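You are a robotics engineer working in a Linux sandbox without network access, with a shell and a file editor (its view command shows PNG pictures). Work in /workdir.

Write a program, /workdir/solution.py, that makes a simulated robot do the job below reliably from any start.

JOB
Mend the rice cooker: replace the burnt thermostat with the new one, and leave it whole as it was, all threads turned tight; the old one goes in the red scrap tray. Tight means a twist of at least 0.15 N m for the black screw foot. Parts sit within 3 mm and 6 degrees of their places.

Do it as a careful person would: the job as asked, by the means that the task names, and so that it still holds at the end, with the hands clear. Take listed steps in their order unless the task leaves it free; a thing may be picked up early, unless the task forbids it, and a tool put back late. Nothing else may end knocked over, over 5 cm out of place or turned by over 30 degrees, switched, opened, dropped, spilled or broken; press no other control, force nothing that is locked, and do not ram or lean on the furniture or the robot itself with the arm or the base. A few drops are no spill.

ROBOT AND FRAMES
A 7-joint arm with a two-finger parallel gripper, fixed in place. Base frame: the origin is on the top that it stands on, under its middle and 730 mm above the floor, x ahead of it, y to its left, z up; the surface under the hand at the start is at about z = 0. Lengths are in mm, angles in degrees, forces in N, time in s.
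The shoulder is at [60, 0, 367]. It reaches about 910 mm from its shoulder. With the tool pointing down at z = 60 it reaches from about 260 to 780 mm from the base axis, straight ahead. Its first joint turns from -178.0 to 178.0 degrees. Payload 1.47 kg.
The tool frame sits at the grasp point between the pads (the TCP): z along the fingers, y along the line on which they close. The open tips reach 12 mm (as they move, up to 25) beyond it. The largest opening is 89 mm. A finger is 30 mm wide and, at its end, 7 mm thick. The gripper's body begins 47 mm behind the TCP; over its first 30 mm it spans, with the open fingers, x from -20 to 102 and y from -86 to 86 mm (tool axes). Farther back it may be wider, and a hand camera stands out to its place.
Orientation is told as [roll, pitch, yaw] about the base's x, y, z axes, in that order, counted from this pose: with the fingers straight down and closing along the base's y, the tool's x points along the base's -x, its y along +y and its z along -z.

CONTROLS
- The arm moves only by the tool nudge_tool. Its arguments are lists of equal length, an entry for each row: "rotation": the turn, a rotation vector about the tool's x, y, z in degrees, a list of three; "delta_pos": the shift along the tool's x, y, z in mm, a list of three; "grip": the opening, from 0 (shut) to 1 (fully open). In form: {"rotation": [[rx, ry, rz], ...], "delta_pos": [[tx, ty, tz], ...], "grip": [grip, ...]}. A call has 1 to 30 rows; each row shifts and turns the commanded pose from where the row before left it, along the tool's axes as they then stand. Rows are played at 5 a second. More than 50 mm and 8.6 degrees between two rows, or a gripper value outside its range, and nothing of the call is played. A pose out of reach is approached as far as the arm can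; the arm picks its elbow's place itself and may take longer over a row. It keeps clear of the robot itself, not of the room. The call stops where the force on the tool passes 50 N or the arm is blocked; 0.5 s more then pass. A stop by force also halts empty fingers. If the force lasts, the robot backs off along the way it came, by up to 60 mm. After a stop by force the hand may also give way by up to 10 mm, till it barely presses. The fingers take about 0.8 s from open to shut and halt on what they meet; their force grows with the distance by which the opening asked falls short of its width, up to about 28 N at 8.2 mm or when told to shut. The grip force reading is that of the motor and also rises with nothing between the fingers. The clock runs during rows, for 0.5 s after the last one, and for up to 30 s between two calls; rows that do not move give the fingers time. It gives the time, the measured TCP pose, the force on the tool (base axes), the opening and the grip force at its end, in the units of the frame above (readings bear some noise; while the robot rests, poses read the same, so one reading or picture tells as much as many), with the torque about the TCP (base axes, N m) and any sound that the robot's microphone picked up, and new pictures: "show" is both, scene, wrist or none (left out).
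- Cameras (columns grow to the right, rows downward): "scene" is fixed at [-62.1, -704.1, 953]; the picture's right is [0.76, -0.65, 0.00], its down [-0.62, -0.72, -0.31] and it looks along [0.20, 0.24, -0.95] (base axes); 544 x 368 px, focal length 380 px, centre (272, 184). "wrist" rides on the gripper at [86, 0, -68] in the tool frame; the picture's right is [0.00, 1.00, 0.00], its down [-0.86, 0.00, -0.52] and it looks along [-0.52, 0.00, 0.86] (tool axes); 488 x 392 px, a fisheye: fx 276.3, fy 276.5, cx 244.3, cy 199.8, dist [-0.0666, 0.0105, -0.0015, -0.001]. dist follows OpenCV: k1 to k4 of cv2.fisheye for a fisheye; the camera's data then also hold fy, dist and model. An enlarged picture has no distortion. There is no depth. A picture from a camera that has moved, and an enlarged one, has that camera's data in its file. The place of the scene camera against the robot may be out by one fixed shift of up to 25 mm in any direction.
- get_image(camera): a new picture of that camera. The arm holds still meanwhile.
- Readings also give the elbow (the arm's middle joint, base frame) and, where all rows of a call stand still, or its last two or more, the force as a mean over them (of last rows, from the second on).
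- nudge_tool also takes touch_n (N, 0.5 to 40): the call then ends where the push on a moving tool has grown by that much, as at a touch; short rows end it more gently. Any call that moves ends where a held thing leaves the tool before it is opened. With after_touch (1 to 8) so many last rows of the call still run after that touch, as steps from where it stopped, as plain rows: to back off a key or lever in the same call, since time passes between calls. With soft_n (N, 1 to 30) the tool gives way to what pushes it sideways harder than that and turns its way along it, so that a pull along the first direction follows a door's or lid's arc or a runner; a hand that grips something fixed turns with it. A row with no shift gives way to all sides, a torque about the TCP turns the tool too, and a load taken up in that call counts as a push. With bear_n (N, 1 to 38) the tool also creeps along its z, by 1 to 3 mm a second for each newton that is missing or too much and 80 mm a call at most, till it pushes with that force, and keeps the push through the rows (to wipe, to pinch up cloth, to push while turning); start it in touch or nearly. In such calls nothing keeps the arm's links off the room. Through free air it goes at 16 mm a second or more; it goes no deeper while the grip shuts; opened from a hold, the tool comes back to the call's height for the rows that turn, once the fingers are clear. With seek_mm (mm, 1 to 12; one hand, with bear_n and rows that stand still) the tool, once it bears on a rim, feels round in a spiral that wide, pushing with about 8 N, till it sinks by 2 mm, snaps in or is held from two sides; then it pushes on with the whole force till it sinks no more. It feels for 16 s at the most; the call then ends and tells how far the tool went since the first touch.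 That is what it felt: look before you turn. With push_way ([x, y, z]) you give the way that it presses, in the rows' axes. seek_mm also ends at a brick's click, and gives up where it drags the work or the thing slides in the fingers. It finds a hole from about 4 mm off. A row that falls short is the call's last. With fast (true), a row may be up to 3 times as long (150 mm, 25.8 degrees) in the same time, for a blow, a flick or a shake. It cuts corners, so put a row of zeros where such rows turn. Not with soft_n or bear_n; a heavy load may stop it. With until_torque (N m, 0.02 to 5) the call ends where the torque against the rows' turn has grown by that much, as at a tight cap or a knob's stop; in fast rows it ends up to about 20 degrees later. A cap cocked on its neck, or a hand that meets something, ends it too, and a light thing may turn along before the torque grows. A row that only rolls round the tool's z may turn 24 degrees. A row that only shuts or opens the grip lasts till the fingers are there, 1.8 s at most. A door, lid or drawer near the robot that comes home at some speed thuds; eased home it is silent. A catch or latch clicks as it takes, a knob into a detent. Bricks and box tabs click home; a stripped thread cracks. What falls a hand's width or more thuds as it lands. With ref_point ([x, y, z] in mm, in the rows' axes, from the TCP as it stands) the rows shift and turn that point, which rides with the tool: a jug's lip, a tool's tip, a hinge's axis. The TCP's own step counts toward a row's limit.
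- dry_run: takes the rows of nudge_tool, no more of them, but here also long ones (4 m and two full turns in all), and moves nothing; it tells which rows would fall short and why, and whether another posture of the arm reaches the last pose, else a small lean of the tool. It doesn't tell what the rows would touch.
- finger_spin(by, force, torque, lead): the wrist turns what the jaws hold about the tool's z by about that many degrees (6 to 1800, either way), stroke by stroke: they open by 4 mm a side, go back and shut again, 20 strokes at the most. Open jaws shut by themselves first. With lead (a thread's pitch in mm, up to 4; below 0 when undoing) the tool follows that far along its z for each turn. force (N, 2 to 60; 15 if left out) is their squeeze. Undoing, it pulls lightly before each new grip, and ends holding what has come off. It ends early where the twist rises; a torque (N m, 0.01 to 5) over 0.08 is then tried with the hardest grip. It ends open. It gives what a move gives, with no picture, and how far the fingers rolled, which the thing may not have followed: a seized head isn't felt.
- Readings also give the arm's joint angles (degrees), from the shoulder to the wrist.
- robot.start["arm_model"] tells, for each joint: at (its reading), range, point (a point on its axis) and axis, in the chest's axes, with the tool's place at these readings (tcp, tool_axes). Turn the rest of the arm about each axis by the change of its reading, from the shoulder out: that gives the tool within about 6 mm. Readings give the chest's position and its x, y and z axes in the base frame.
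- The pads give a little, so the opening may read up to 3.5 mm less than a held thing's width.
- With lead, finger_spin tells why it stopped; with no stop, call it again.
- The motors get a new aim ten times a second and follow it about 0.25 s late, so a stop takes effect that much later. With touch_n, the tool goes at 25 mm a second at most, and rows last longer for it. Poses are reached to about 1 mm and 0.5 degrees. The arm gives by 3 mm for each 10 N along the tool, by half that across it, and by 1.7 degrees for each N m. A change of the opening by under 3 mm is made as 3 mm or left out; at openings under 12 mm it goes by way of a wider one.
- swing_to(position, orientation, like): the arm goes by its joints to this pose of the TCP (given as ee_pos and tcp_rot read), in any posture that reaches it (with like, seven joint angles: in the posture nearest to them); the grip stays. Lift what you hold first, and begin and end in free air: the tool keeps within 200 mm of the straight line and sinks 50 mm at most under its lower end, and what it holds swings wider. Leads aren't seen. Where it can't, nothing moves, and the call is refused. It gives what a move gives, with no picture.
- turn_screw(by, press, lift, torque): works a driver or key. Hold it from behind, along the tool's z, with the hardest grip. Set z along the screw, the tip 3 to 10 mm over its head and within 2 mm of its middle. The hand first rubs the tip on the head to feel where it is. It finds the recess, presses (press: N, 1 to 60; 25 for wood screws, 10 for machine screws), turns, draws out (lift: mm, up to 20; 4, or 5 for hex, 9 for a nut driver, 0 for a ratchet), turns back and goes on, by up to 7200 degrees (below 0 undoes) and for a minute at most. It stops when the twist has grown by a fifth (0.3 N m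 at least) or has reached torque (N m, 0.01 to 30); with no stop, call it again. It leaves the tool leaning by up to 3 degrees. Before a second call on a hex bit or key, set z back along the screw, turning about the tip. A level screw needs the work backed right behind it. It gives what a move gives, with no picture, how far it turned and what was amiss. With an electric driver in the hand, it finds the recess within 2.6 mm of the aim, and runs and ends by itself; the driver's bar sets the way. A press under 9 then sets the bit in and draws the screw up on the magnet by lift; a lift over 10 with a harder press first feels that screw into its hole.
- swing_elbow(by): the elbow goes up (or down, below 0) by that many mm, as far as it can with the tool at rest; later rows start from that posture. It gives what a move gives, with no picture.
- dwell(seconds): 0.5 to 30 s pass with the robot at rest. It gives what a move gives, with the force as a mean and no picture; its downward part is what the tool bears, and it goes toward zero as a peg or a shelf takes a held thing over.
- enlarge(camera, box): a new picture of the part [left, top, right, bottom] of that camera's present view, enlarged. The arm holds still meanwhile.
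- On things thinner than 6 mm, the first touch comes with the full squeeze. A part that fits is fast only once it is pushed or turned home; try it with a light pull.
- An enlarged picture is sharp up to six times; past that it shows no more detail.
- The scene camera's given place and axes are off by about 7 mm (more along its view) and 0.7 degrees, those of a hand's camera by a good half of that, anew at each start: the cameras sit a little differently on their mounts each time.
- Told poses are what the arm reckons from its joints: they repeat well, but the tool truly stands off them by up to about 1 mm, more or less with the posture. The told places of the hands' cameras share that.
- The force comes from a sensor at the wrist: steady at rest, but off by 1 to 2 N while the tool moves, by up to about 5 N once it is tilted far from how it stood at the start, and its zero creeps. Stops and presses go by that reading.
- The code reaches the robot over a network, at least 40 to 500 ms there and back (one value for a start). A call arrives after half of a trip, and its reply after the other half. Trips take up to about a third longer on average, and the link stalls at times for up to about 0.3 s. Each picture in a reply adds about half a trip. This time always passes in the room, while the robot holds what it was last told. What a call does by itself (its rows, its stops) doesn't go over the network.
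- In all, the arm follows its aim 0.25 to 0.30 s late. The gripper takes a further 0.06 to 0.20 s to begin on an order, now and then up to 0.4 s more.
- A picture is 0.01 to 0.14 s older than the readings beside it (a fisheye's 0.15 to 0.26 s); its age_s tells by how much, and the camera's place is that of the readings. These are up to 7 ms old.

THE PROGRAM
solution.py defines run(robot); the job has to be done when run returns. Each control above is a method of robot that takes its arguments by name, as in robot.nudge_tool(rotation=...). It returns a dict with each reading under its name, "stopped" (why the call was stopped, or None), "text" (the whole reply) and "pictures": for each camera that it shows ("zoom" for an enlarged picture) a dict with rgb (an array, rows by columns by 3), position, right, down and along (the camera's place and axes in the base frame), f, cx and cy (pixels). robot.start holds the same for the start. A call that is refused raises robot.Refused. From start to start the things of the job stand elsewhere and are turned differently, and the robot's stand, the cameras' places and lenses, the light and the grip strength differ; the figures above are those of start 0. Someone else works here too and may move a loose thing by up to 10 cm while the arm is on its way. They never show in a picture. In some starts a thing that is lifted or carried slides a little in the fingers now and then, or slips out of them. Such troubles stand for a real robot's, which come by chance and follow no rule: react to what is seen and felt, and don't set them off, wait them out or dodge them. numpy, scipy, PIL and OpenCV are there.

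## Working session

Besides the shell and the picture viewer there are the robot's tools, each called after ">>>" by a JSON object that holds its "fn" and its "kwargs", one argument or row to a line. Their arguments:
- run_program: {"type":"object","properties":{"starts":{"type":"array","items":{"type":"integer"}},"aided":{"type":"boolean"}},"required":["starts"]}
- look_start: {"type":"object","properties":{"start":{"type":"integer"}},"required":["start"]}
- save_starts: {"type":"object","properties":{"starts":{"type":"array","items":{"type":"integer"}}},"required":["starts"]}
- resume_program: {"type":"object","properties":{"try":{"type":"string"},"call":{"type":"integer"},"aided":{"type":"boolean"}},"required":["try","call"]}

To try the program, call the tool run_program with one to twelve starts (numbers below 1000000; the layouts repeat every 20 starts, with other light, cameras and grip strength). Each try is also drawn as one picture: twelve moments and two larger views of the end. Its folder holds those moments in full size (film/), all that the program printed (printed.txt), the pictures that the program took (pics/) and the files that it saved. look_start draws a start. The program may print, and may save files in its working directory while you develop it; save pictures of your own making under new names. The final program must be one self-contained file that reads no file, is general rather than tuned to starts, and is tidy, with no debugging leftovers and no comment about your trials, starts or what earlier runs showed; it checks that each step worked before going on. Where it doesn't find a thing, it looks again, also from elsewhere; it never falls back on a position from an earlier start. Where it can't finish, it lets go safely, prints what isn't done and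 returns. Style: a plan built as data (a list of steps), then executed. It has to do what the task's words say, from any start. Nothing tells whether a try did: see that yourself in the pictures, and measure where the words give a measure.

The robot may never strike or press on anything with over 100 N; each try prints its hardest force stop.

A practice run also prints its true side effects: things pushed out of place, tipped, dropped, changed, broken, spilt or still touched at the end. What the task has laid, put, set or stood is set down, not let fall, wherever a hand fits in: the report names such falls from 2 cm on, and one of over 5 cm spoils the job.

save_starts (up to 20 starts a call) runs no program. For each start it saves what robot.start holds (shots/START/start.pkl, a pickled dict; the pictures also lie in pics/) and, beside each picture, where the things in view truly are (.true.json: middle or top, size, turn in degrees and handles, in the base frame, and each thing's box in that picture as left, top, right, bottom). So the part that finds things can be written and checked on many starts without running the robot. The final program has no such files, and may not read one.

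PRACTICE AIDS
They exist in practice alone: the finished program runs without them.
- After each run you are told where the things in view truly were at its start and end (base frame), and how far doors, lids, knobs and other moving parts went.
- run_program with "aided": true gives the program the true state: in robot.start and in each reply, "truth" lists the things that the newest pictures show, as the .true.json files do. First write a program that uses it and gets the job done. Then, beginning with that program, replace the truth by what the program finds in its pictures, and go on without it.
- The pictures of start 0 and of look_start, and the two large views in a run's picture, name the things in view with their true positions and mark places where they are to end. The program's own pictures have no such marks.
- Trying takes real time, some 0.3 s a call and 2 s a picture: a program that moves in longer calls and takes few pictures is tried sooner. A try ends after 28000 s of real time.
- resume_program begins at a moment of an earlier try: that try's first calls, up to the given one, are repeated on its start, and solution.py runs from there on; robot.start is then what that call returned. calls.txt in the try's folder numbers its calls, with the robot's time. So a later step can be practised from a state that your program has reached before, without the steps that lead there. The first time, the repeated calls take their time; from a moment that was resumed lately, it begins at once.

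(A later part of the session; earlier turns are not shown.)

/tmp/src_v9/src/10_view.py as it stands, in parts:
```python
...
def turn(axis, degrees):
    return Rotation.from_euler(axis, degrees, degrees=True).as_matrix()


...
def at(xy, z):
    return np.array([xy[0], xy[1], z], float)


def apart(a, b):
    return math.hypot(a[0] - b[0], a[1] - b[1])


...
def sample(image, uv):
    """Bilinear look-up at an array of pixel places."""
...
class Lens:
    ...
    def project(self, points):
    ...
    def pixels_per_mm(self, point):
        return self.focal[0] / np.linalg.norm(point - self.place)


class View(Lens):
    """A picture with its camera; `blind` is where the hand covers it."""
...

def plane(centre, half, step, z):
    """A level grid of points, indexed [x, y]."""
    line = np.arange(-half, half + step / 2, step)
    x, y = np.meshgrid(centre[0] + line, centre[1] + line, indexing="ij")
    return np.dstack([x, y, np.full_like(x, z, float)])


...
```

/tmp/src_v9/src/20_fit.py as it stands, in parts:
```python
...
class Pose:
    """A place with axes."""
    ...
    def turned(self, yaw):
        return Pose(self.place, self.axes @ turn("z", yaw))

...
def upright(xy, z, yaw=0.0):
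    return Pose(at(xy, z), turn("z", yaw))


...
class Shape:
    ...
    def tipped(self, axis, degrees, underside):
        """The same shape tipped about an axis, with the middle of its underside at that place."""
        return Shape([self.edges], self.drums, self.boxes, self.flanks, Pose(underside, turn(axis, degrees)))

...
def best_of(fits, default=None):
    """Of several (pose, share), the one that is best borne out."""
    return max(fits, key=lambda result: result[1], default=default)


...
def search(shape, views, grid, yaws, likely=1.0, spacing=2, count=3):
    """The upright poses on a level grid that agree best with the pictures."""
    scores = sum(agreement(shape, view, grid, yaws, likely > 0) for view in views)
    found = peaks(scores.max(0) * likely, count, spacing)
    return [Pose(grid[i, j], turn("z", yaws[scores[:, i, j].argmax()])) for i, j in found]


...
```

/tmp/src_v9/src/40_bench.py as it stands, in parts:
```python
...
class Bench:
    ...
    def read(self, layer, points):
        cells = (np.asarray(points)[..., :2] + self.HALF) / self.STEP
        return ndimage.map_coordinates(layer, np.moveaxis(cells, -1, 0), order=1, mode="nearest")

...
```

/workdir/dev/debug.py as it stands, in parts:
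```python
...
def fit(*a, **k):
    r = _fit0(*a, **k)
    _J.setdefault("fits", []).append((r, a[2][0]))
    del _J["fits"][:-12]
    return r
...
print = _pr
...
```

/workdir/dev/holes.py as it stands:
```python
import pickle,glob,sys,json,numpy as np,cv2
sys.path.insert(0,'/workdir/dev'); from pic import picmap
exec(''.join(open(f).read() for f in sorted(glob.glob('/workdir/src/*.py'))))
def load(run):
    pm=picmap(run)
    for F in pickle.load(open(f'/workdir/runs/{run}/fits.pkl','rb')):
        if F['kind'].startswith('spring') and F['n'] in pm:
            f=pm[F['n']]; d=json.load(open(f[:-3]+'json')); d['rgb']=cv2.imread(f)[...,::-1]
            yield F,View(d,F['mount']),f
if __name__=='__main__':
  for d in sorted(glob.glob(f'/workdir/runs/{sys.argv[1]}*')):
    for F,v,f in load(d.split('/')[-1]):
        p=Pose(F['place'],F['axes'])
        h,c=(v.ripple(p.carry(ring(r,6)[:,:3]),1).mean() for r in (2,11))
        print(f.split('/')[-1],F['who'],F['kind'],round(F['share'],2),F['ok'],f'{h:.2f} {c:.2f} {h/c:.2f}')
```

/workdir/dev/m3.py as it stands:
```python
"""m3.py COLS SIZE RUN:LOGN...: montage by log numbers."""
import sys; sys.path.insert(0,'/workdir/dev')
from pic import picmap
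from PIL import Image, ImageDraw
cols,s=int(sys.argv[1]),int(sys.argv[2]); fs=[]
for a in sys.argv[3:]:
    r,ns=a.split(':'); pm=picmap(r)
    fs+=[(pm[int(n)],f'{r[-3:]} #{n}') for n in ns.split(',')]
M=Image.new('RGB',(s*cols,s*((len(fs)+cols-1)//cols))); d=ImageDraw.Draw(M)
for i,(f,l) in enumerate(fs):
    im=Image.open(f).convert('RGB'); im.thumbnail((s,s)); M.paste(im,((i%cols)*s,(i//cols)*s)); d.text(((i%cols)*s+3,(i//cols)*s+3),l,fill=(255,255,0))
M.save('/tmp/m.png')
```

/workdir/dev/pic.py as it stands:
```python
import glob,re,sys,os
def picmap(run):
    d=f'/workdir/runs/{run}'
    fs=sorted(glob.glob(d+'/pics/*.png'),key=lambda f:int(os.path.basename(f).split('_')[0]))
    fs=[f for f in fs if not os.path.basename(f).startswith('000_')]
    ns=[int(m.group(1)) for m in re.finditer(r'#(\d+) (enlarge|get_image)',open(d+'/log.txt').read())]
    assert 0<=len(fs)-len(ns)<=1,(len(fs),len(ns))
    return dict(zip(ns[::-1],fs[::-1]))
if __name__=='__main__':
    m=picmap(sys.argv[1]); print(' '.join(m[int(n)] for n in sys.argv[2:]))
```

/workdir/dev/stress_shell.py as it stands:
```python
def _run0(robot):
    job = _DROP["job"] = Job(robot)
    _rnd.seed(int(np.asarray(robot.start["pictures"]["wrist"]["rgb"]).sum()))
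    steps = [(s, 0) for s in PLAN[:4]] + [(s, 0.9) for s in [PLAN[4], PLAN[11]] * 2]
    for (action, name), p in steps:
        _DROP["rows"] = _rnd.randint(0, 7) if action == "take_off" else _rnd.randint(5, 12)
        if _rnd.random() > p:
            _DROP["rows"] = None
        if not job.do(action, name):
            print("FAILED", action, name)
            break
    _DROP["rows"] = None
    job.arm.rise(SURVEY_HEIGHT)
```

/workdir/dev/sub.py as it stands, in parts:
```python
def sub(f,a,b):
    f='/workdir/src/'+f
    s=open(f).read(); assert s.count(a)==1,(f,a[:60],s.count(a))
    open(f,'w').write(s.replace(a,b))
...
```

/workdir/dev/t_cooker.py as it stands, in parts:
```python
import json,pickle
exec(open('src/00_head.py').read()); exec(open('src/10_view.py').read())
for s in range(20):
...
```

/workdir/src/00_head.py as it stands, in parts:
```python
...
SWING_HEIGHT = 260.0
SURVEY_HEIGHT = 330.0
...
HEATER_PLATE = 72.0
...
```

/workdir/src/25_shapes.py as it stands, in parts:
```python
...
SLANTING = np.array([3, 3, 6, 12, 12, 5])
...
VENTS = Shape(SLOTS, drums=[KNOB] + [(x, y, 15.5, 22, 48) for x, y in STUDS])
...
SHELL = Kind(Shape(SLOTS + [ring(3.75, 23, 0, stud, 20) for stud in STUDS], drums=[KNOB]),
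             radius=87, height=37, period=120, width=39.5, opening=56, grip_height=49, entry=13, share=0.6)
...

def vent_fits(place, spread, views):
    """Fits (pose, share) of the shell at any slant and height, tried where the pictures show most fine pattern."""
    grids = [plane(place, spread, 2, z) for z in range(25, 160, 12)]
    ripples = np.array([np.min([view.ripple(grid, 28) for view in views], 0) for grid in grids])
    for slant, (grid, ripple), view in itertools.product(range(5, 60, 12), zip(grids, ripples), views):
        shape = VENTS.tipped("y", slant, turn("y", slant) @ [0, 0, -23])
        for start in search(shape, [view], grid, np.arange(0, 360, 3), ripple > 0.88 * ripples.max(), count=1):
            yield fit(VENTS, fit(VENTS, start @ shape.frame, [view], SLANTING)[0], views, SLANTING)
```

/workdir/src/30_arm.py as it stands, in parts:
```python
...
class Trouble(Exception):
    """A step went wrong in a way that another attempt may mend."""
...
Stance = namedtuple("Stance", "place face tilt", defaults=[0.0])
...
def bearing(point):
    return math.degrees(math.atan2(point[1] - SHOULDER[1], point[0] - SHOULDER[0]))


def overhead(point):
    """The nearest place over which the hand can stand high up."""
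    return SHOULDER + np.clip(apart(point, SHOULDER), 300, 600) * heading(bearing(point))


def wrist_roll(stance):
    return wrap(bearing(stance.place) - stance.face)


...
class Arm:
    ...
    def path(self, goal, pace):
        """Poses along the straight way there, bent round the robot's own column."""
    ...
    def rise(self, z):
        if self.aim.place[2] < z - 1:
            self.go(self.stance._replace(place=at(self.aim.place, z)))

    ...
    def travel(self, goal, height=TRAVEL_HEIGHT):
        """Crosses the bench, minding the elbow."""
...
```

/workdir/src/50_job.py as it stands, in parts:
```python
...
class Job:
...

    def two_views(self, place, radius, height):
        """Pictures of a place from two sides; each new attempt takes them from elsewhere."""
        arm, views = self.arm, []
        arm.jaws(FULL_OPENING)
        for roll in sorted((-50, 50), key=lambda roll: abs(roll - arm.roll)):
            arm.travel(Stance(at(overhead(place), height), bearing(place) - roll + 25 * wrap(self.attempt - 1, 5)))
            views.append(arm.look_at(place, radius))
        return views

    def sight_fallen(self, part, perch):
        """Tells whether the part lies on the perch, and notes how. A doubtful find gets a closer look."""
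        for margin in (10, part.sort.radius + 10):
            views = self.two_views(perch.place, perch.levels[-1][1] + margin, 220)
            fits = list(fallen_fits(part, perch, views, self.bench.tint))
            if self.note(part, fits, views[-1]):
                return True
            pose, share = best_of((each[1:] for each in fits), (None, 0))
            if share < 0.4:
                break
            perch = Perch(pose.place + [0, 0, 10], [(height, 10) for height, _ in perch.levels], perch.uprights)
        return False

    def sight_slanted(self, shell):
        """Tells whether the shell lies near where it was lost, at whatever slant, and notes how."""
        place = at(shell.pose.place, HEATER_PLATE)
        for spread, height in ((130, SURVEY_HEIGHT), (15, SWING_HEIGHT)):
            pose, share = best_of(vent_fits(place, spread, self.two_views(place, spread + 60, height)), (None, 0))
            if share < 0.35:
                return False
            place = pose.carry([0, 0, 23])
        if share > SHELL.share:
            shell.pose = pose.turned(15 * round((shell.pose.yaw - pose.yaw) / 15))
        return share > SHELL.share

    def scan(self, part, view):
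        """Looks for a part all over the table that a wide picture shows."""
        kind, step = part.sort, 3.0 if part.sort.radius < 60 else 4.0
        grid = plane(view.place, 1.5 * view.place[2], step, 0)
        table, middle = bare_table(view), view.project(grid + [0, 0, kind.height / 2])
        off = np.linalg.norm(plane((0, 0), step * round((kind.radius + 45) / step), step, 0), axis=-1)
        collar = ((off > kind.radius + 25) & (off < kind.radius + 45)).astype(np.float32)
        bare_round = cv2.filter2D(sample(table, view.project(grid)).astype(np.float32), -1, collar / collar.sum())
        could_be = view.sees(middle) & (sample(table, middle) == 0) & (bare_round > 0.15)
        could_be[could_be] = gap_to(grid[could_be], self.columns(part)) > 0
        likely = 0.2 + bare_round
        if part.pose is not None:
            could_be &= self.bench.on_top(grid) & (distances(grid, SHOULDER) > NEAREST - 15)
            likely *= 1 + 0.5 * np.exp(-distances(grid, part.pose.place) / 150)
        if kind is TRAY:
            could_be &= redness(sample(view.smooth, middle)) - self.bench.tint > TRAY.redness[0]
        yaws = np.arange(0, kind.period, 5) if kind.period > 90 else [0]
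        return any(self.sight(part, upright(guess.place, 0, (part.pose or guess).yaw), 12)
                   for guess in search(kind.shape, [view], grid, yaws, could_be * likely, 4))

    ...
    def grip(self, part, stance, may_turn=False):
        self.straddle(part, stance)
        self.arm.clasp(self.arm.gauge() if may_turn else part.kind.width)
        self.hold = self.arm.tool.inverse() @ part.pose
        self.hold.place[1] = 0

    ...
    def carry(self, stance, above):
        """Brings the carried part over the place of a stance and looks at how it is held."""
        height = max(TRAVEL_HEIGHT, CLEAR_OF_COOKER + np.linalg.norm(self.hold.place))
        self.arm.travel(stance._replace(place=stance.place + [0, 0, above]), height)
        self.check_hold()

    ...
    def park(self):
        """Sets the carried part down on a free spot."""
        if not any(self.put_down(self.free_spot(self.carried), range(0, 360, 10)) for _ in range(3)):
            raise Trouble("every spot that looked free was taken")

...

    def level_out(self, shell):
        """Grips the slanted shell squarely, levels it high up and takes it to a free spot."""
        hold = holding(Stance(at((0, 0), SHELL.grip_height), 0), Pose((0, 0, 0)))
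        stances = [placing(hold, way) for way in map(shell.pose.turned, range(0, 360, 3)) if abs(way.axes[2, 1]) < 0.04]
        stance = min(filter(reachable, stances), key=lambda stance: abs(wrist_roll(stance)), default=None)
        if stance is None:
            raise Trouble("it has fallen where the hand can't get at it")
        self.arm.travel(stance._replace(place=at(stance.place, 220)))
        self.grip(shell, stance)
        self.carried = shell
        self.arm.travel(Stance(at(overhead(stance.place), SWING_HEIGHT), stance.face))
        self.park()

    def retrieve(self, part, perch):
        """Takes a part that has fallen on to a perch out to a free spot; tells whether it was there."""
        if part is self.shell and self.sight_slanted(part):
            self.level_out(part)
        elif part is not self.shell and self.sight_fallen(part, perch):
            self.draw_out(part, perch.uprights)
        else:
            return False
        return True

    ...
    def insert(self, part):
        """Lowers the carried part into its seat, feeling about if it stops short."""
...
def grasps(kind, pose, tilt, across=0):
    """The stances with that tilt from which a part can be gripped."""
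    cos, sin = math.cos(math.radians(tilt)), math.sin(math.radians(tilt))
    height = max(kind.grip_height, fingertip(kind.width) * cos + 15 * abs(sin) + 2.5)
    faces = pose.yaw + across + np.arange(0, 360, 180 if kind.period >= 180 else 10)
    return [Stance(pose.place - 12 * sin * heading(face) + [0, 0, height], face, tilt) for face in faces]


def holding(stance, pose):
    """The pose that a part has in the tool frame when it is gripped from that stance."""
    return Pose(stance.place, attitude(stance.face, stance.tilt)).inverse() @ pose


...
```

>>> {"fn": "run_program", "kwargs": {
  "starts": [312,313,314,315],
  "aided": true
}}

```text
start 312: the program ran to its end; ended at 1686 s after 898 calls; force stops 0; side effects: none; picture: runs/048_start312/film.png
truly, at the start (base frame, mm): new thermostat middle [461.0, -186.0, 14.0], turned -60.0 degrees; cream base shell middle [351.0, -45.0, 107.0], turned -45.0 degrees; black screw foot middle [394.0, -2.0, 121.0], turned -45.0 degrees; black screw foot middle [367.0, -103.0, 121.0], turned -45.0 degrees; black screw foot middle [293.0, -29.0, 121.0], turned -45.0 degrees; burnt thermostat middle [351.0, -45.0, 78.0], turned -45.0 degrees; scrap tray top [397.0, -306.0, 4.0], turned -46.0 degrees; red scrap tray middle [397.0, -306.0, 13.0], turned -46.0 degrees
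truly, at the end (base frame, mm): new thermostat middle [461.0, -186.0, 14.0], turned -60.0 degrees; coil spring middle [351.0, -45.0, 92.0], turned -45.0 degrees; cream base shell middle [241.0, -130.0, 64.0], turned -40.0 degrees; metal bridge middle [351.0, -45.0, 103.0], turned -45.0 degrees; black screw foot middle [502.0, -255.0, 10.0], turned 16.0 degrees; black screw foot middle [642.0, -206.0, 10.0], turned -31.0 degrees; black screw foot middle [581.0, -256.0, 10.0], turned 82.0 degrees; burnt thermostat middle [351.0, -45.0, 78.0], turned -45.0 degrees; scrap tray top [397.0, -306.0, 4.0], turned -46.0 degrees; rice cooker leaflet middle [565.0, 95.0, 133.0], turned -38.0 degrees; green round capacitor middle [144.0, 141.0, 25.0], turned 135.0 degrees; red scrap tray middle [397.0, -306.0, 13.0], turned -46.0 degrees; short white header middle [105.0, 103.0, 18.0], turned -45.0 degrees; black round capacitor middle [220.0, 217.0, 22.0], turned -45.0 degrees; large yellow transformer middle [258.0, 255.0, 27.0], turned 135.0 degrees
take_off shell: LET GO at 219 from the middle, z 199
put_in shell: LET GO at 1 from the middle, z 200
put_in shell: it is nowhere to be seen
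put_in shell: it is nowhere to be seen
put_in shell: it is nowhere to be seen
put_in shell: it is nowhere to be seen
put_in shell: it is nowhere to be seen
put_in shell: it is nowhere to be seen
FAILED put_in shell
cpu 430

start 313: the program ran to its end; ended at 1404 s after 847 calls; force stops 0; side effects: none; picture: runs/048_start313/film.png
truly, at the start (base frame, mm): new thermostat middle [601.0, 93.0, 14.0], turned 26.0 degrees; cream base shell middle [530.0, 267.0, 107.0], turned 0.0 degrees; black screw foot middle [530.0, 327.0, 121.0], turned 0.0 degrees; black screw foot middle [582.0, 237.0, 121.0], turned 0.0 degrees; black screw foot middle [478.0, 237.0, 121.0], turned 0.0 degrees; scrap tray top [718.0, 102.0, 4.0], turned 23.0 degrees; short white header middle [252.0, 197.0, 18.0], turned 0.0 degrees; green round capacitor middle [252.0, 251.0, 25.0], turned 180.0 degrees; black round capacitor middle [184.0, 197.0, 22.0], turned 90.0 degrees; small teal transformer middle [184.0, 251.0, 22.0], turned 0.0 degrees; black round capacitor middle [252.0, 359.0, 22.0], turned 0.0 degrees; large brown capacitor middle [184.0, 305.0, 32.0], turned 90.0 degrees; red scrap tray middle [718.0, 102.0, 13.0], turned 23.0 degrees; large yellow transformer middle [252.0, 413.0, 27.0], turned -180.0 degrees; yellow block capacitor middle [184.0, 359.0, 22.0], turned 90.0 degrees
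truly, at the end (base frame, mm): new thermostat middle [601.0, 93.0, 14.0], turned 26.0 degrees; coil spring middle [530.0, 267.0, 92.0], turned 0.0 degrees; cream base shell middle [460.0, 308.0, 89.0], turned -3.0 degrees; metal bridge middle [530.0, 267.0, 103.0], turned 0.0 degrees; black screw foot middle [620.0, 17.0, 10.0], turned 139.0 degrees; black screw foot middle [370.0, 146.0, 10.0], turned 156.0 degrees; black screw foot middle [330.0, 86.0, 10.0], turned 87.0 degrees; burnt thermostat middle [530.0, 267.0, 78.0], turned 0.0 degrees; scrap tray top [718.0, 102.0, 4.0], turned 23.0 degrees; red scrap tray middle [718.0, 102.0, 13.0], turned 23.0 degrees; green round capacitor middle [252.0, 251.0, 25.0], turned 180.0 degrees; short white header middle [252.0, 197.0, 18.0], turned 0.0 degrees; black round capacitor middle [252.0, 359.0, 22.0], turned 0.0 degrees; black round capacitor middle [184.0, 197.0, 22.0], turned 90.0 degrees
take_off shell: LET GO at 76 from the middle, z 199
take_off shell: it is nowhere to be seen
take_off shell: it is nowhere to be seen
take_off shell: it is nowhere to be seen
take_off shell: it is nowhere to be seen
take_off shell: it is nowhere to be seen
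take_off shell: it is nowhere to be seen
FAILED take_off shell
cpu 369

start 314: the program ran to its end; ended at 1732 s after 853 calls; force stops 0; side effects: none; picture: runs/048_start314/film.png
truly, at the start (base frame, mm): new thermostat middle [78.0, -542.0, 14.0], turned -18.0 degrees; cream base shell middle [267.0, -380.0, 107.0], turned -90.0 degrees; black screw foot middle [327.0, -380.0, 121.0], turned -90.0 degrees; black screw foot middle [237.0, -432.0, 121.0], turned -90.0 degrees; black screw foot middle [237.0, -328.0, 121.0], turned -90.0 degrees; scrap tray top [247.0, -567.0, 4.0], turned -129.0 degrees; rice cooker leaflet middle [504.0, -524.0, 133.0], turned -93.0 degrees; black round capacitor middle [359.0, -102.0, 22.0], turned -90.0 degrees; green round capacitor middle [251.0, -102.0, 25.0], turned 90.0 degrees; large yellow transformer middle [413.0, -102.0, 27.0], turned 90.0 degrees; short white header middle [197.0, -102.0, 18.0], turned -90.0 degrees; large brown capacitor middle [305.0, -34.0, 32.0], turned 0.0 degrees; yellow block capacitor middle [359.0, -34.0, 22.0], turned 0.0 degrees; finned heat sink middle [414.0, -34.0, 28.0], turned -90.0 degrees; small teal transformer middle [251.0, -34.0, 22.0], turned -90.0 degrees; red scrap tray middle [247.0, -567.0, 13.0], turned -129.0 degrees
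truly, at the end (base frame, mm): new thermostat middle [78.0, -542.0, 14.0], turned -18.0 degrees; coil spring middle [267.0, -380.0, 92.0], turned -90.0 degrees; cream base shell middle [175.0, -333.0, 72.0], turned -123.0 degrees; metal bridge middle [267.0, -380.0, 103.0], turned -90.0 degrees; black screw foot middle [97.0, -271.0, 10.0], turned 62.0 degrees; black screw foot middle [-3.0, -550.0, 10.0], turned -33.0 degrees; black screw foot middle [7.0, -269.0, 10.0], turned 105.0 degrees; burnt thermostat middle [267.0, -380.0, 78.0], turned -90.0 degrees; scrap tray top [247.0, -567.0, 4.0], turned -129.0 degrees; red scrap tray middle [247.0, -567.0, 13.0], turned -129.0 degrees; short white header middle [197.0, -102.0, 18.0], turned -90.0 degrees; green round capacitor middle [251.0, -102.0, 25.0], turned 90.0 degrees; rice cooker leaflet middle [504.0, -524.0, 133.0], turned -93.0 degrees
take_off shell: LET GO at 95 from the middle, z 199
take_off shell: it is nowhere to be seen
take_off shell: it is nowhere to be seen
take_off shell: it is nowhere to be seen
take_off shell: it is nowhere to be seen
take_off shell: it is nowhere to be seen
take_off shell: it is nowhere to be seen
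FAILED take_off shell
cpu 358

start 315: the program ran to its end; ended at 1459 s after 862 calls; force stops 0; side effects: none; picture: runs/048_start315/film.png
truly, at the start (base frame, mm): new thermostat middle [631.0, 147.0, 14.0], turned 47.0 degrees; cream base shell middle [430.0, 267.0, 107.0], turned 0.0 degrees; black screw foot middle [430.0, 327.0, 121.0], turned 0.0 degrees; black screw foot middle [482.0, 237.0, 121.0], turned 0.0 degrees; black screw foot middle [378.0, 237.0, 121.0], turned 0.0 degrees; scrap tray top [686.0, 291.0, 4.0], turned 179.0 degrees; large yellow transformer middle [152.0, 413.0, 27.0], turned 180.0 degrees; black round capacitor middle [152.0, 359.0, 22.0], turned 0.0 degrees; rice cooker leaflet middle [489.0, 488.0, 133.0], turned -1.0 degrees; finned heat sink middle [84.0, 414.0, 28.0], turned 0.0 degrees; yellow block capacitor middle [84.0, 359.0, 22.0], turned 90.0 degrees; large brown capacitor middle [84.0, 305.0, 32.0], turned 90.0 degrees; green round capacitor middle [152.0, 251.0, 25.0], turned 180.0 degrees
truly, at the end (base frame, mm): new thermostat middle [631.0, 147.0, 14.0], turned 47.0 degrees; coil spring middle [430.0, 267.0, 92.0], turned 0.0 degrees; cream base shell middle [420.0, 155.0, 69.0], turned -7.0 degrees; metal bridge middle [430.0, 267.0, 103.0], turned 0.0 degrees; black screw foot middle [291.0, 137.0, 10.0], turned 169.0 degrees; black screw foot middle [660.0, 6.0, 10.0], turned -174.0 degrees; black screw foot middle [679.0, 77.0, 10.0], turned -92.0 degrees; burnt thermostat middle [430.0, 267.0, 78.0], turned 0.0 degrees; scrap tray top [686.0, 291.0, 4.0], turned 179.0 degrees; short white header middle [152.0, 197.0, 18.0], turned 0.0 degrees; green round capacitor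 middle [152.0, 251.0, 25.0], turned 180.0 degrees
take_off shell: LET GO at 185 from the middle, z 199
take_off shell: it is nowhere to be seen
take_off shell: it is nowhere to be seen
take_off shell: it is nowhere to be seen
take_off shell: it is nowhere to be seen
take_off shell: it is nowhere to be seen
take_off shell: it is nowhere to be seen
FAILED take_off shell
cpu 281
```

```bash
cd /workdir && for s in 312 313 314 315; do grep VENTS runs/048_start$s/log.txt | cut -c1-200 | head -5; done; python dev/m3.py 4 360 $(for s in 312 313 314 315; do echo 048_start$s:$(grep VENTS runs/048_start$s/log.txt | tail -1 | sed 's/.*#\([0-9]*\) #\([0-9]*\).*/\1,\2/'); done)
```

```text
  VENTS #254 #256 n 20 cpu 12 share 0.24 mid [138.9 -361.0 150.6] [150.12 -356.08 137.41] yaw -148.7 lean 42.9 TRUE [231.0, -241.0, 19.0] z0 0.0 yaw -77.0 tilt 0
  VENTS #291 #293 n 30 cpu 26 share 0.23 mid [319.2 -33.9 138.9] [331.55 -40.66 127.66] yaw 147.9 lean 51.2 TRUE [241.0, -130.0, 64.0] z0 -11.0 yaw -40.0 tilt 35
  VENTS #378 #380 n 30 cpu 23 share 0.23 mid [319.4 -32.4 143.1] [328.91 -43.66 132.76] yaw 124.7 lean 55.0 TRUE [241.0, -130.0, 64.0] z0 -11.0 yaw -40.0 tilt 35
  VENTS #393 #395 n 30 cpu 22 share 0.21 mid [329.8 -24.5 131.6] [341.02 -33.45 120.79] yaw 144.4 lean 53.2 TRUE [241.0, -130.0, 64.0] z0 -11.0 yaw -40.0 tilt 35
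  VENTS #482 #484 n 30 cpu 20 share 0.22 mid [324.6 -25.7 128.0] [339.26 -28.00 117.80] yaw 175.9 lean 55.3 TRUE [241.0, -130.0, 64.0] z0 -11.0 yaw -40.0 tilt 35
  VENTS #267 #269 n 30 cpu 22 share 0.24 mid [548.9 213.4 137.1] [544.22 226.53 125.67] yaw -87.2 lean 50.7 TRUE [460.0, 308.0, 89.0] z0 6.0 yaw -3.0 tilt 36
  VENTS #354 #356 n 30 cpu 16 share 0.22 mid [540.8 215.3 155.3] [537.53 229.70 144.92] yaw -81.9 lean 55.0 TRUE [460.0, 308.0, 89.0] z0 6.0 yaw -3.0 tilt 36
  VENTS #366 #368 n 30 cpu 18 share 0.19 mid [556.5 234.4 149.6] [545.30 244.48 139.81] yaw -34.9 lean 57.0 TRUE [460.0, 308.0, 89.0] z0 6.0 yaw -3.0 tilt 36
  VENTS #451 #453 n 30 cpu 18 share 0.21 mid [517.3 207.9 121.3] [515.37 222.93 111.62] yaw -79.3 lean 57.4 TRUE [460.0, 308.0, 89.0] z0 6.0 yaw -3.0 tilt 36
  VENTS #463 #465 n 30 cpu 14 share 0.22 mid [546.2 222.5 142.0] [536.64 233.63 131.65] yaw -45.1 lean 54.7 TRUE [460.0, 308.0, 89.0] z0 6.0 yaw -3.0 tilt 36
  VENTS #265 #267 n 30 cpu 15 share 0.29 mid [299.1 -434.7 156.4] [284.39 -434.52 145.97] yaw -12.9 lean 54.8 TRUE [175.0, -333.0, 72.0] z0 -12.0 yaw -123.0 tilt 43
  VENTS #351 #353 n 30 cpu 13 share 0.22 mid [242.1 -421.7 131.8] [231.95 -417.75 117.49] yaw -15.5 lean 37.4 TRUE [175.0, -333.0, 72.0] z0 -12.0 yaw -123.0 tilt 43
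  VENTS #363 #365 n 30 cpu 15 share 0.22 mid [247.7 -442.6 138.9] [252.01 -428.95 127.97] yaw -116.7 lean 52.5 TRUE [175.0, -333.0, 72.0] z0 -12.0 yaw -123.0 tilt 43
  VENTS #449 #451 n 30 cpu 12 share 0.25 mid [256.4 -439.8 154.1] [248.99 -430.44 140.63] yaw -51.2 lean 41.5 TRUE [175.0, -333.0, 72.0] z0 -12.0 yaw -123.0 tilt 43
  VENTS #461 #463 n 30 cpu 13 share 0.22 mid [243.2 -436.6 129.6] [251.84 -425.21 118.68] yaw -123.6 lean 52.7 TRUE [175.0, -333.0, 72.0] z0 -12.0 yaw -123.0 tilt 43
  VENTS #261 #263 n 30 cpu 18 share 0.23 mid [417.8 153.6 119.5] [419.98 141.21 106.64] yaw 100.8 lean 44.5 TRUE [420.0, 155.0, 69.0] z0 -2.0 yaw -7.0 tilt 39
  VENTS #347 #349 n 20 cpu 10 share 0.26 mid [421.2 154.2 131.6] [420.08 139.65 121.08] yaw 85.6 lean 54.2 TRUE [420.0, 155.0, 69.0] z0 -2.0 yaw -7.0 tilt 39
  VENTS #359 #361 n 20 cpu 5 share 0.30 mid [488.4 -41.9 144.3] [487.59 -28.35 132.50] yaw -90.7 lean 49.0 TRUE [420.0, 155.0, 69.0] z0 -2.0 yaw -7.0 tilt 39
  VENTS #448 #450 n 20 cpu 5 share 0.32 mid [493.0 -44.4 142.6] [492.34 -30.79 130.82] yaw -78.9 lean 49.1 TRUE [420.0, 155.0, 69.0] z0 -2.0 yaw -7.0 tilt 39
  VENTS #461 #463 n 20 cpu 8 share 0.36 mid [476.6 -36.6 156.8] [475.89 -22.94 145.08] yaw -85.2 lean 49.5 TRUE [420.0, 155.0, 69.0] z0 -2.0 yaw -7.0 tilt 39
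```

View /tmp/m.png

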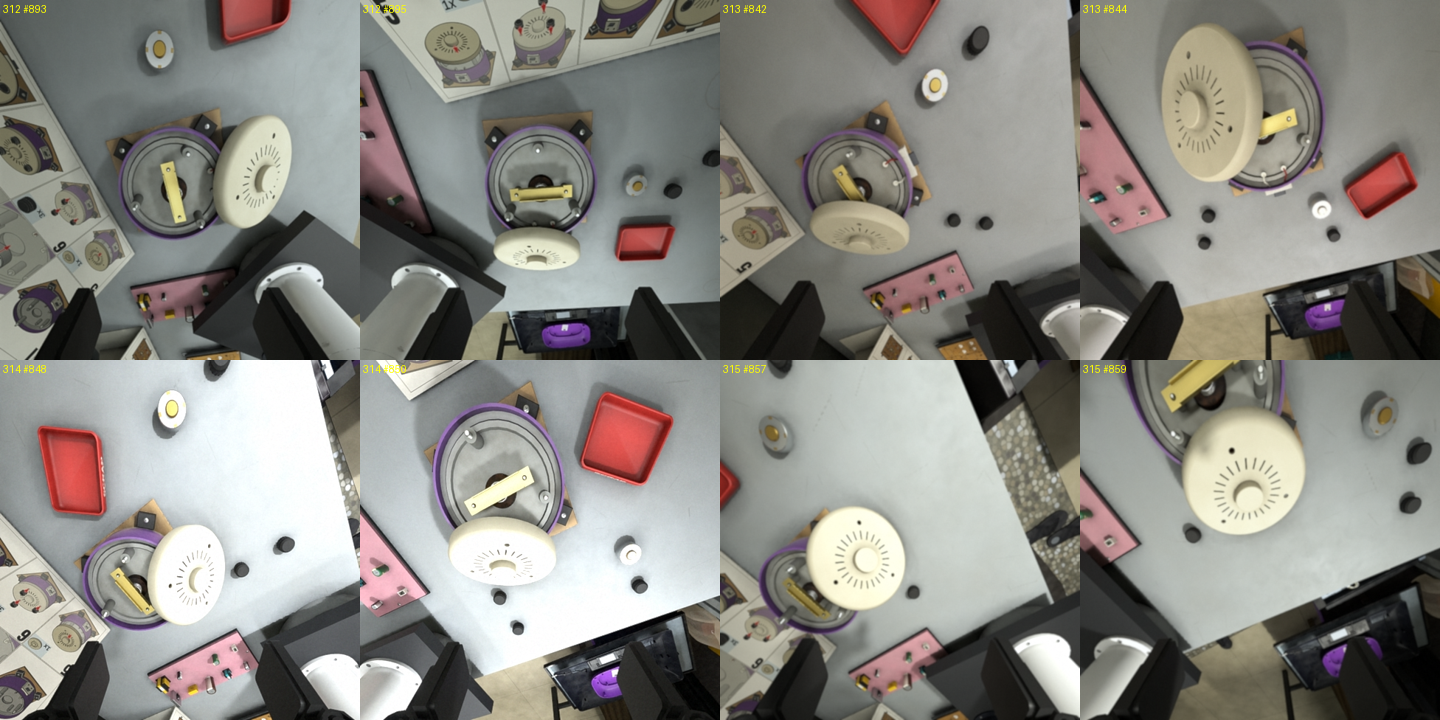

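```bash
cd /workdir && cat > /tmp/t2.py <<'EOF'
import sys,time; sys.path.insert(0,'/workdir/dev')
from holes import *
def getview(n,F,pm):
    f=pm[n]; d=json.load(open(f[:-3]+'json')); d['rgb']=cv2.imread(f)[...,::-1]
    return View(d,F['mount'])
def cases(run):
    pm=picmap(run); ns=sorted(pm)
    for F in pickle.load(open(f'/workdir/runs/{run}/fits.pkl','rb')):
        if F['who']=='vents':
            t=[t for t in F['truth'] if 'base shell' in t['name']]
            if t: yield F,[getview(n,F,pm) for n in (ns[ns.index(F['n'])-1],F['n'])],t[0]
def slits(self, points, spread):
    scale, grey = self.pixels_per_mm(points.reshape(-1, 3).mean(0)), self.rgb.mean(-1) / 255
    square = np.ones((2 * round(3 * scale) + 1,) * 2)
    ground = cv2.morphologyEx(grey, cv2.MORPH_CLOSE, square)
    marks = (grey < 0.8 * ground) * cv2.erode(ground, square) ** 4
    return sample(cv2.GaussianBlur(marks, (0, 0), spread * scale), self.project(points))
if __name__=='__main__':
  for r in (312,313,314,315):
    o=[]
    for F,views,t in cases(f'048_start{r}'):
        grids=np.array([plane(F['place'],F['spread']+40,3,z) for z in range(25,160,6)])
        m=np.prod([slits(v,grids,28) for v in views],0)
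        p=grids[np.unravel_index(m.argmax(),m.shape)]
        if F['spread']>20: o.append(str((p-t['centre']).round().astype(int).tolist())+f'{apart(F["place"],t["centre"]):.0f}')
    print(r,*o)
EOF
python /tmp/t2.py
```

```text
312 [8, 2, 6]12 [-15, -7, -39]139 [-9, -16, -39]139 [-3, -7, -21]139 [6, 2, -3]139 [6, 8, 9]139 [6, 8, 9]139 [12, 17, 27]139 [15, 17, 33]139 [9, 17, 21]139 [6, 17, 15]139 [-9, -16, -39]139 [0, 11, -3]139
313 [77, -110, -22]125 [74, -110, -22]125 [140, -209, -64]125 [140, -209, -64]125 [140, -206, -64]125 [140, -206, -64]125 [65, -113, -10]125 [65, -113, -10]125 [68, -110, -16]125 [71, -113, -10]125 [74, -113, -22]125 [77, -110, -16]125
314 [7, -1, -11]60 [10, 2, -11]60 [7, -4, -5]60 [10, -7, 1]60 [13, -1, 13]60 [13, -4, 13]60 [10, -1, 7]60 [13, 2, -5]60 [10, 2, 1]60 [10, 5, -5]60 [7, 2, -11]60 [10, 2, -17]60
315 [0, 17, -20]73 [0, 17, -20]73 [0, 17, -32]73 [0, 17, -32]73 [-3, 17, -44]73 [0, 17, -32]73 [-3, 20, -26]73 [0, 17, -20]73 [3, 14, -8]73 [0, 14, -2]73 [0, 17, -14]73 [0, 17, -8]73
```

```bash
cd /workdir && python - <<'EOF'
exec(open('/workdir/dev/sub.py').read())
sub('10_view.py','''

def plane(centre''','''
    def slits(self, points, spread):
        """How many thin dark marks on a plain pale ground there are within that spread of each point."""
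        scale, grey = self.pixels_per_mm(points.reshape(-1, 3).mean(0)), self.rgb.mean(-1)
        thin, broad = (np.ones((2 * round(half * scale) + 1,) * 2) for half in (3, 7))
        ground = cv2.morphologyEx(grey, cv2.MORPH_CLOSE, thin)
        marks = (grey < 0.8 * ground) * (cv2.erode(ground, broad) > 0.85 * cv2.dilate(ground, broad)) * ground ** 2
        return sample(cv2.GaussianBlur(marks, (0, 0), spread * scale), self.project(points))


def plane(centre''')
s=open('/workdir/src/25_shapes.py').read()
s=s[:s.index('def vent_fits')]+'''def vent_fits(place, spread, views):
    """Fits (pose, share) of the shell at any height and slant, tried where a picture shows the most slits."""
    for view, height, slant in itertools.product(views, (30, 65, 100, 135), (0, 15, 28, 39, 50)):
        grid, shape = plane(place, spread, 2, height), VENTS.tipped("y", slant, turn("y", slant) @ [0, 0, -23])
        slits = view.slits(grid, 32)
        for start in search(shape, [view], grid, np.arange(0, 360, 3), slits > 0.93 * slits.max(), count=1):
            pose, _ = fit(VENTS, start @ shape.frame, [view], 3 * SLANTING)
            yield fit(VENTS, pose, views, SLANTING)
'''
open('/workdir/src/25_shapes.py','w').write(s)
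EOF
cat > /tmp/t3.py <<'EOF'
import sys; sys.path.insert(0,'/tmp')
from t2 import *
from multiprocessing import Pool
cv2.setNumThreads(1)
def one(a):
    F,views,t=list(cases(f'048_start{a[0]}'))[a[1]]; t0=time.time()
    r=sorted(vent_fits(F['place'],170,views),key=lambda x:-x[1])
    return f"{a} {[round(x[1],2) for x in r[:6]]} err {(r[0][0].carry([0,0,18.5])-t['centre']).round(1)} lean {r[0][0].lean:.0f} true {t['tilt']} {time.time()-t0:.0f}s"
with Pool(2) as P:
    for o in P.imap(one,[(312,0),(312,1),(312,5),(312,9),(313,0),(313,3),(313,7),(314,0),(314,5),(315,0),(315,6)]): print(o,flush=True)
EOF
OMP_NUM_THREADS=1 python /tmp/t3.py
```

```text
(312, 0) [0.97, 0.97, 0.97, 0.97, 0.97, 0.97] err [0.5 0.  1. ] lean 0 true 0 13s
(312, 1) [0.79, 0.49, 0.46, 0.36, 0.34, 0.32] err [ 0.3 -0.1  1.9] lean 35 true 35 12s
(312, 5) [0.25, 0.23, 0.23, 0.2, 0.2, 0.19] err [-11.1 -10.5 -37.3] lean 41 true 35 12s
(312, 9) [0.81, 0.81, 0.8, 0.34, 0.3, 0.29] err [ 0.  -0.4  0.8] lean 35 true 35 13s
(313, 0) [0.31, 0.27, 0.24, 0.24, 0.24, 0.24] err [ 8.2 -4.2 -5.2] lean 52 true 36 15s
(313, 3) [0.29, 0.28, 0.28, 0.27, 0.24, 0.21] err [  3.2 -13.   -5.2] lean 53 true 36 12s
(313, 7) [0.21, 0.19, 0.19, 0.18, 0.18, 0.18] err [ 10.7  20.1 -25.4] lean 54 true 36 13s
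(314, 0) [0.89, 0.55, 0.45, 0.4, 0.37, 0.33] err [ 0.5 -0.   1.3] lean 43 true 43 15s
(314, 5) [0.84, 0.84, 0.54, 0.51, 0.5, 0.41] err [0.8 0.1 1.6] lean 43 true 43 12s
(315, 0) [0.98, 0.98, 0.98, 0.97, 0.97, 0.97] err [-1.3 -0.2  0.4] lean 39 true 39 15s
(315, 6) [0.97, 0.42, 0.42, 0.42, 0.41, 0.41] err [-1.3 -0.5  1. ] lean 39 true 39 13s
```

```bash
cd /workdir && python - <<'EOF'
exec(open('/workdir/dev/sub.py').read())
s=open('/workdir/src/50_job.py').read()
a,b=s.index('    def sight_slanted'),s.index('    def scan(')
s=s[:a]+'''    def sight_slanted(self, shell):
        """Tells whether the shell lies near where it was lost, at whatever slant, and notes how."""
        place = over = at(shell.pose.place, HEATER_PLATE)
        for spread, height in ((170, SURVEY_HEIGHT), (60, SWING_HEIGHT), (40, SWING_HEIGHT)):
            views = self.two_views(place, spread + 50, at(over, height))
            pose, share = best_of(vent_fits(place, spread, views), (None, 0))
            if share > SHELL.share:
                shell.pose = pose.turned(15 * round((shell.pose.yaw - pose.yaw) / 15))
            if not 0.15 < share <= SHELL.share:
                break
            place = pose.carry([0, 0, 23])
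            over = place + 0.7 * (place - self.cooker.place)
        return share > SHELL.share

'''+s[b:]
a,b=s.index('    def level_out'),s.index('    def retrieve(')
s=s[:a]+'''    def level_out(self, shell):
        """Grips the slanted shell by its knob, closing across the slope, and sets it down level on a free spot."""
        knob = replace(SHELL, grip_height=0)
        holds = [holding(grasps(knob, upright((0, 0), 23), tilt)[0], Pose((0, 0, 0))) for tilt in range(-20, 41, 10)]
        ways = [way for way in map(shell.pose.turned, range(0, 360, 3)) if abs(way.axes[2, 1]) < 0.03]
        stances = filter(reachable, itertools.starmap(placing, itertools.product(holds, ways)))
        stance = min(stances, key=lambda stance: abs(stance.tilt) + 0.05 * abs(wrist_roll(stance)), default=None)
        if stance is None:
            raise Trouble("it has fallen where the hand can't get at it")
        self.arm.travel(stance._replace(place=at(stance.place, 220)))
        self.grip(shell, stance)
        self.carried = shell
        self.arm.rise(SWING_HEIGHT)
        self.park()

'''+s[b:]
open('/workdir/src/50_job.py','w').write(s)
sub('50_job.py','''    def two_views(self, place, radius, height):
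        """Pictures of a place from two sides; each new attempt takes them from elsewhere."""
''','''    def two_views(self, place, radius, over):
        """Pictures of a place with the hand turned two ways; each new attempt turns it differently."""
''')
sub('50_job.py','''Stance(at(overhead(place), height), bearing(place) - roll + 25''','''Stance(at(overhead(over), over[2]), bearing(over) - roll + 25''')
sub('50_job.py','''perch.levels[-1][1] + margin, 220)''','''perch.levels[-1][1] + margin, at(perch.place, 220))''')
EOF
dev/build.sh dev/debug.py dev/stress.py dev/stress_shell.py; awk 'length>120{print FILENAME": "FNR}' src/*.py
```

```text
2077 solution.py
```

>>> {"fn": "run_program", "kwargs": {
  "starts": [312,313,314,315],
  "aided": true
}}

```text
start 312: the program ran to its end; ended at 725 s after 346 calls; force stops 0; side effects: none; picture: runs/049_start312/film.png
truly, at the start (base frame, mm): new thermostat middle [461.0, -186.0, 14.0], turned -60.0 degrees; cream base shell middle [351.0, -45.0, 107.0], turned -45.0 degrees; black screw foot middle [394.0, -2.0, 121.0], turned -45.0 degrees; black screw foot middle [367.0, -103.0, 121.0], turned -45.0 degrees; black screw foot middle [293.0, -29.0, 121.0], turned -45.0 degrees; burnt thermostat middle [351.0, -45.0, 78.0], turned -45.0 degrees; scrap tray top [397.0, -306.0, 4.0], turned -46.0 degrees; red scrap tray middle [397.0, -306.0, 13.0], turned -46.0 degrees
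truly, at the end (base frame, mm): new thermostat middle [461.0, -186.0, 14.0], turned -60.0 degrees; coil spring middle [351.0, -45.0, 92.0], turned -45.0 degrees; cream base shell middle [163.0, -159.0, 19.0], turned -97.0 degrees; metal bridge middle [351.0, -45.0, 103.0], turned -45.0 degrees; black screw foot middle [501.0, -256.0, 10.0], turned 13.0 degrees; black screw foot middle [641.0, -206.0, 10.0], turned -28.0 degrees; black screw foot middle [582.0, -255.0, 10.0], turned 72.0 degrees; burnt thermostat middle [351.0, -45.0, 78.0], turned -45.0 degrees; scrap tray top [397.0, -306.0, 4.0], turned -46.0 degrees; red scrap tray middle [397.0, -306.0, 13.0], turned -46.0 degrees
take_off shell: LET GO at 218 from the middle, z 198
take_off shell: the fingers didn't close on it
put_in shell: the hand can't get at it
put_in shell: the hand can't get at it
put_in shell: it has fallen where the hand can't get at it
put_in shell: it has fallen where the hand can't get at it
put_in shell: it has fallen where the hand can't get at it
put_in shell: it has fallen where the hand can't get at it
put_in shell: the arm didn't get there (out of reach)
FAILED put_in shell
Traceback (most recent call last):
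  File "solution.py", line 2007, in run
    _run0(_Rob(robot))
    ~~~~~^^^^^^^^^^^^^
  File "solution.py", line 2077, in _run0
    job.arm.rise(SURVEY_HEIGHT)
    ~~~~~~~~~~~~^^^^^^^^^^^^^^^
  File "solution.py", line 877, in rise
    self.go(self.stance._replace(place=at(self.aim.place, z)))
    ~~~~~~~^^^^^^^^^^^^^^^^^^^^^^^^^^^^^^^^^^^^^^^^^^^^^^^^^^^
  File "solution.py", line 857, in go
    raise (OutOfReach if ended == "out of reach" else Trouble)(f"the arm didn't get there ({ended})")
<run_path>.OutOfReach: the arm didn't get there (out of reach)

cpu 133

start 313: the program ran to its end; ended at 2268 s after 1174 calls; force stops 0; side effects: none; picture: runs/049_start313/film.png
truly, at the start (base frame, mm): new thermostat middle [601.0, 93.0, 14.0], turned 26.0 degrees; cream base shell middle [530.0, 267.0, 107.0], turned 0.0 degrees; black screw foot middle [530.0, 327.0, 121.0], turned 0.0 degrees; black screw foot middle [582.0, 237.0, 121.0], turned 0.0 degrees; black screw foot middle [478.0, 237.0, 121.0], turned 0.0 degrees; scrap tray top [718.0, 102.0, 4.0], turned 23.0 degrees; short white header middle [252.0, 197.0, 18.0], turned 0.0 degrees; green round capacitor middle [252.0, 251.0, 25.0], turned 180.0 degrees; black round capacitor middle [184.0, 197.0, 22.0], turned 90.0 degrees; small teal transformer middle [184.0, 251.0, 22.0], turned 0.0 degrees; black round capacitor middle [252.0, 359.0, 22.0], turned 0.0 degrees; large brown capacitor middle [184.0, 305.0, 32.0], turned 90.0 degrees; red scrap tray middle [718.0, 102.0, 13.0], turned 23.0 degrees; large yellow transformer middle [252.0, 413.0, 27.0], turned -180.0 degrees; yellow block capacitor middle [184.0, 359.0, 22.0], turned 90.0 degrees
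truly, at the end (base frame, mm): new thermostat middle [601.0, 93.0, 14.0], turned 26.0 degrees; cream base shell middle [530.0, 267.0, 107.0], turned -120.0 degrees; metal bridge middle [530.0, 267.0, 103.0], turned 0.0 degrees; black screw foot middle [370.0, 146.0, 10.0], turned 104.0 degrees; black screw foot middle [329.0, 87.0, 10.0], turned 75.0 degrees; black screw foot middle [621.0, 6.0, 10.0], turned 139.0 degrees; scrap tray top [718.0, 102.0, 4.0], turned 23.0 degrees; green round capacitor middle [252.0, 251.0, 25.0], turned 180.0 degrees; short white header middle [252.0, 197.0, 18.0], turned 0.0 degrees; black round capacitor middle [252.0, 359.0, 22.0], turned 0.0 degrees; red scrap tray middle [718.0, 102.0, 13.0], turned 23.0 degrees; rice cooker leaflet middle [715.0, 536.0, 133.0], turned -6.0 degrees; large yellow transformer middle [252.0, 413.0, 27.0], turned -180.0 degrees; large brown capacitor middle [184.0, 305.0, 32.0], turned 90.0 degrees; small teal transformer middle [184.0, 251.0, 22.0], turned 0.0 degrees; black round capacitor middle [184.0, 197.0, 22.0], turned 90.0 degrees
take_off shell: LET GO at 75 from the middle, z 200
put_in shell: LET GO at 0 from the middle, z 200
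put_in shell: it is nowhere to be seen
put_in shell: it is nowhere to be seen
put_in shell: it is nowhere to be seen
put_in shell: the fingers didn't close on it
take_off shell: LET GO at 1 from the middle, z 199
take_off shell: there is no room to set it down
  setting it down: there is no room to set it down
take_off shell: it is nowhere to be seen
take_off shell: it is nowhere to be seen
put_in shell: LET GO at 1 from the middle, z 200
put_in shell: there is no room to set it down
  setting it down: there is no room to set it down
cpu 768

start 314: the program ran to its end; ended at 749 s after 387 calls; force stops 0; side effects: none; picture: runs/049_start314/film.png
truly, at the start (base frame, mm): new thermostat middle [78.0, -542.0, 14.0], turned -18.0 degrees; cream base shell middle [267.0, -380.0, 107.0], turned -90.0 degrees; black screw foot middle [327.0, -380.0, 121.0], turned -90.0 degrees; black screw foot middle [237.0, -432.0, 121.0], turned -90.0 degrees; black screw foot middle [237.0, -328.0, 121.0], turned -90.0 degrees; scrap tray top [247.0, -567.0, 4.0], turned -129.0 degrees; rice cooker leaflet middle [504.0, -524.0, 133.0], turned -93.0 degrees; black round capacitor middle [359.0, -102.0, 22.0], turned -90.0 degrees; green round capacitor middle [251.0, -102.0, 25.0], turned 90.0 degrees; large yellow transformer middle [413.0, -102.0, 27.0], turned 90.0 degrees; short white header middle [197.0, -102.0, 18.0], turned -90.0 degrees; large brown capacitor middle [305.0, -34.0, 32.0], turned 0.0 degrees; yellow block capacitor middle [359.0, -34.0, 22.0], turned 0.0 degrees; finned heat sink middle [414.0, -34.0, 28.0], turned -90.0 degrees; small teal transformer middle [251.0, -34.0, 22.0], turned -90.0 degrees; red scrap tray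 middle [247.0, -567.0, 13.0], turned -129.0 degrees
truly, at the end (base frame, mm): new thermostat middle [78.0, -542.0, 14.0], turned -18.0 degrees; cream base shell middle [265.0, -386.0, 120.0], turned -95.0 degrees; metal bridge middle [267.0, -380.0, 103.0], turned -90.0 degrees; black screw foot middle [98.0, -268.0, 10.0], turned 66.0 degrees; black screw foot middle [-3.0, -549.0, 10.0], turned -37.0 degrees; black screw foot middle [-4.0, -260.0, 10.0], turned 129.0 degrees; scrap tray top [247.0, -567.0, 4.0], turned -129.0 degrees; rice cooker leaflet middle [504.0, -524.0, 133.0], turned -93.0 degrees; red scrap tray middle [247.0, -567.0, 13.0], turned -129.0 degrees; green round capacitor middle [251.0, -102.0, 25.0], turned 90.0 degrees; short white header middle [197.0, -102.0, 18.0], turned -90.0 degrees; black round capacitor middle [359.0, -102.0, 22.0], turned -90.0 degrees; large yellow transformer middle [413.0, -102.0, 27.0], turned 90.0 degrees; large brown capacitor middle [305.0, -34.0, 32.0], turned 0.0 degrees; small teal transformer middle [251.0, -34.0, 22.0], turned -90.0 degrees; black round capacitor middle [197.0, -34.0, 22.0], turned 0.0 degrees
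take_off shell: LET GO at 111 from the middle, z 199
put_in shell: LET GO at 0 from the middle, z 173
take_off shell: LET GO at 0 from the middle, z 199
put_in shell: LET GO at 1 from the middle, z 199
cpu 28

start 315: the program ran to its end; ended at 662 s after 398 calls; force stops 0; side effects: none; picture: runs/049_start315/film.png
truly, at the start (base frame, mm): new thermostat middle [631.0, 147.0, 14.0], turned 47.0 degrees; cream base shell middle [430.0, 267.0, 107.0], turned 0.0 degrees; black screw foot middle [430.0, 327.0, 121.0], turned 0.0 degrees; black screw foot middle [482.0, 237.0, 121.0], turned 0.0 degrees; black screw foot middle [378.0, 237.0, 121.0], turned 0.0 degrees; scrap tray top [686.0, 291.0, 4.0], turned 179.0 degrees; large yellow transformer middle [152.0, 413.0, 27.0], turned 180.0 degrees; black round capacitor middle [152.0, 359.0, 22.0], turned 0.0 degrees; rice cooker leaflet middle [489.0, 488.0, 133.0], turned -1.0 degrees; finned heat sink middle [84.0, 414.0, 28.0], turned 0.0 degrees; yellow block capacitor middle [84.0, 359.0, 22.0], turned 90.0 degrees; large brown capacitor middle [84.0, 305.0, 32.0], turned 90.0 degrees; green round capacitor middle [152.0, 251.0, 25.0], turned 180.0 degrees
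truly, at the end (base frame, mm): new thermostat middle [631.0, 147.0, 14.0], turned 47.0 degrees; cream base shell middle [437.0, 271.0, 120.0], turned 0.0 degrees; metal bridge middle [430.0, 267.0, 103.0], turned 0.0 degrees; black screw foot middle [290.0, 137.0, 10.0], turned 168.0 degrees; black screw foot middle [659.0, 5.0, 10.0], turned -169.0 degrees; black screw foot middle [680.0, 76.0, 10.0], turned 127.0 degrees; scrap tray top [686.0, 291.0, 4.0], turned 179.0 degrees; rice cooker leaflet middle [489.0, 488.0, 133.0], turned -1.0 degrees; green round capacitor middle [152.0, 251.0, 25.0], turned 180.0 degrees; red scrap tray middle [686.0, 291.0, 13.0], turned 179.0 degrees; black round capacitor middle [152.0, 359.0, 22.0], turned 0.0 degrees; short white header middle [152.0, 197.0, 18.0], turned 0.0 degrees; large yellow transformer middle [152.0, 413.0, 27.0], turned 180.0 degrees
take_off shell: LET GO at 185 from the middle, z 200
put_in shell: LET GO at 1 from the middle, z 174
take_off shell: the fingers met something on the way down
take_off shell: the fingers met something on the way down
take_off shell: the fingers met something on the way down
take_off shell: the fingers met something on the way down
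take_off shell: the fingers met something on the way down
take_off shell: LET GO at 2 from the middle, z 202
take_off shell: the fingers met something on the way down
FAILED take_off shell
cpu 24
```

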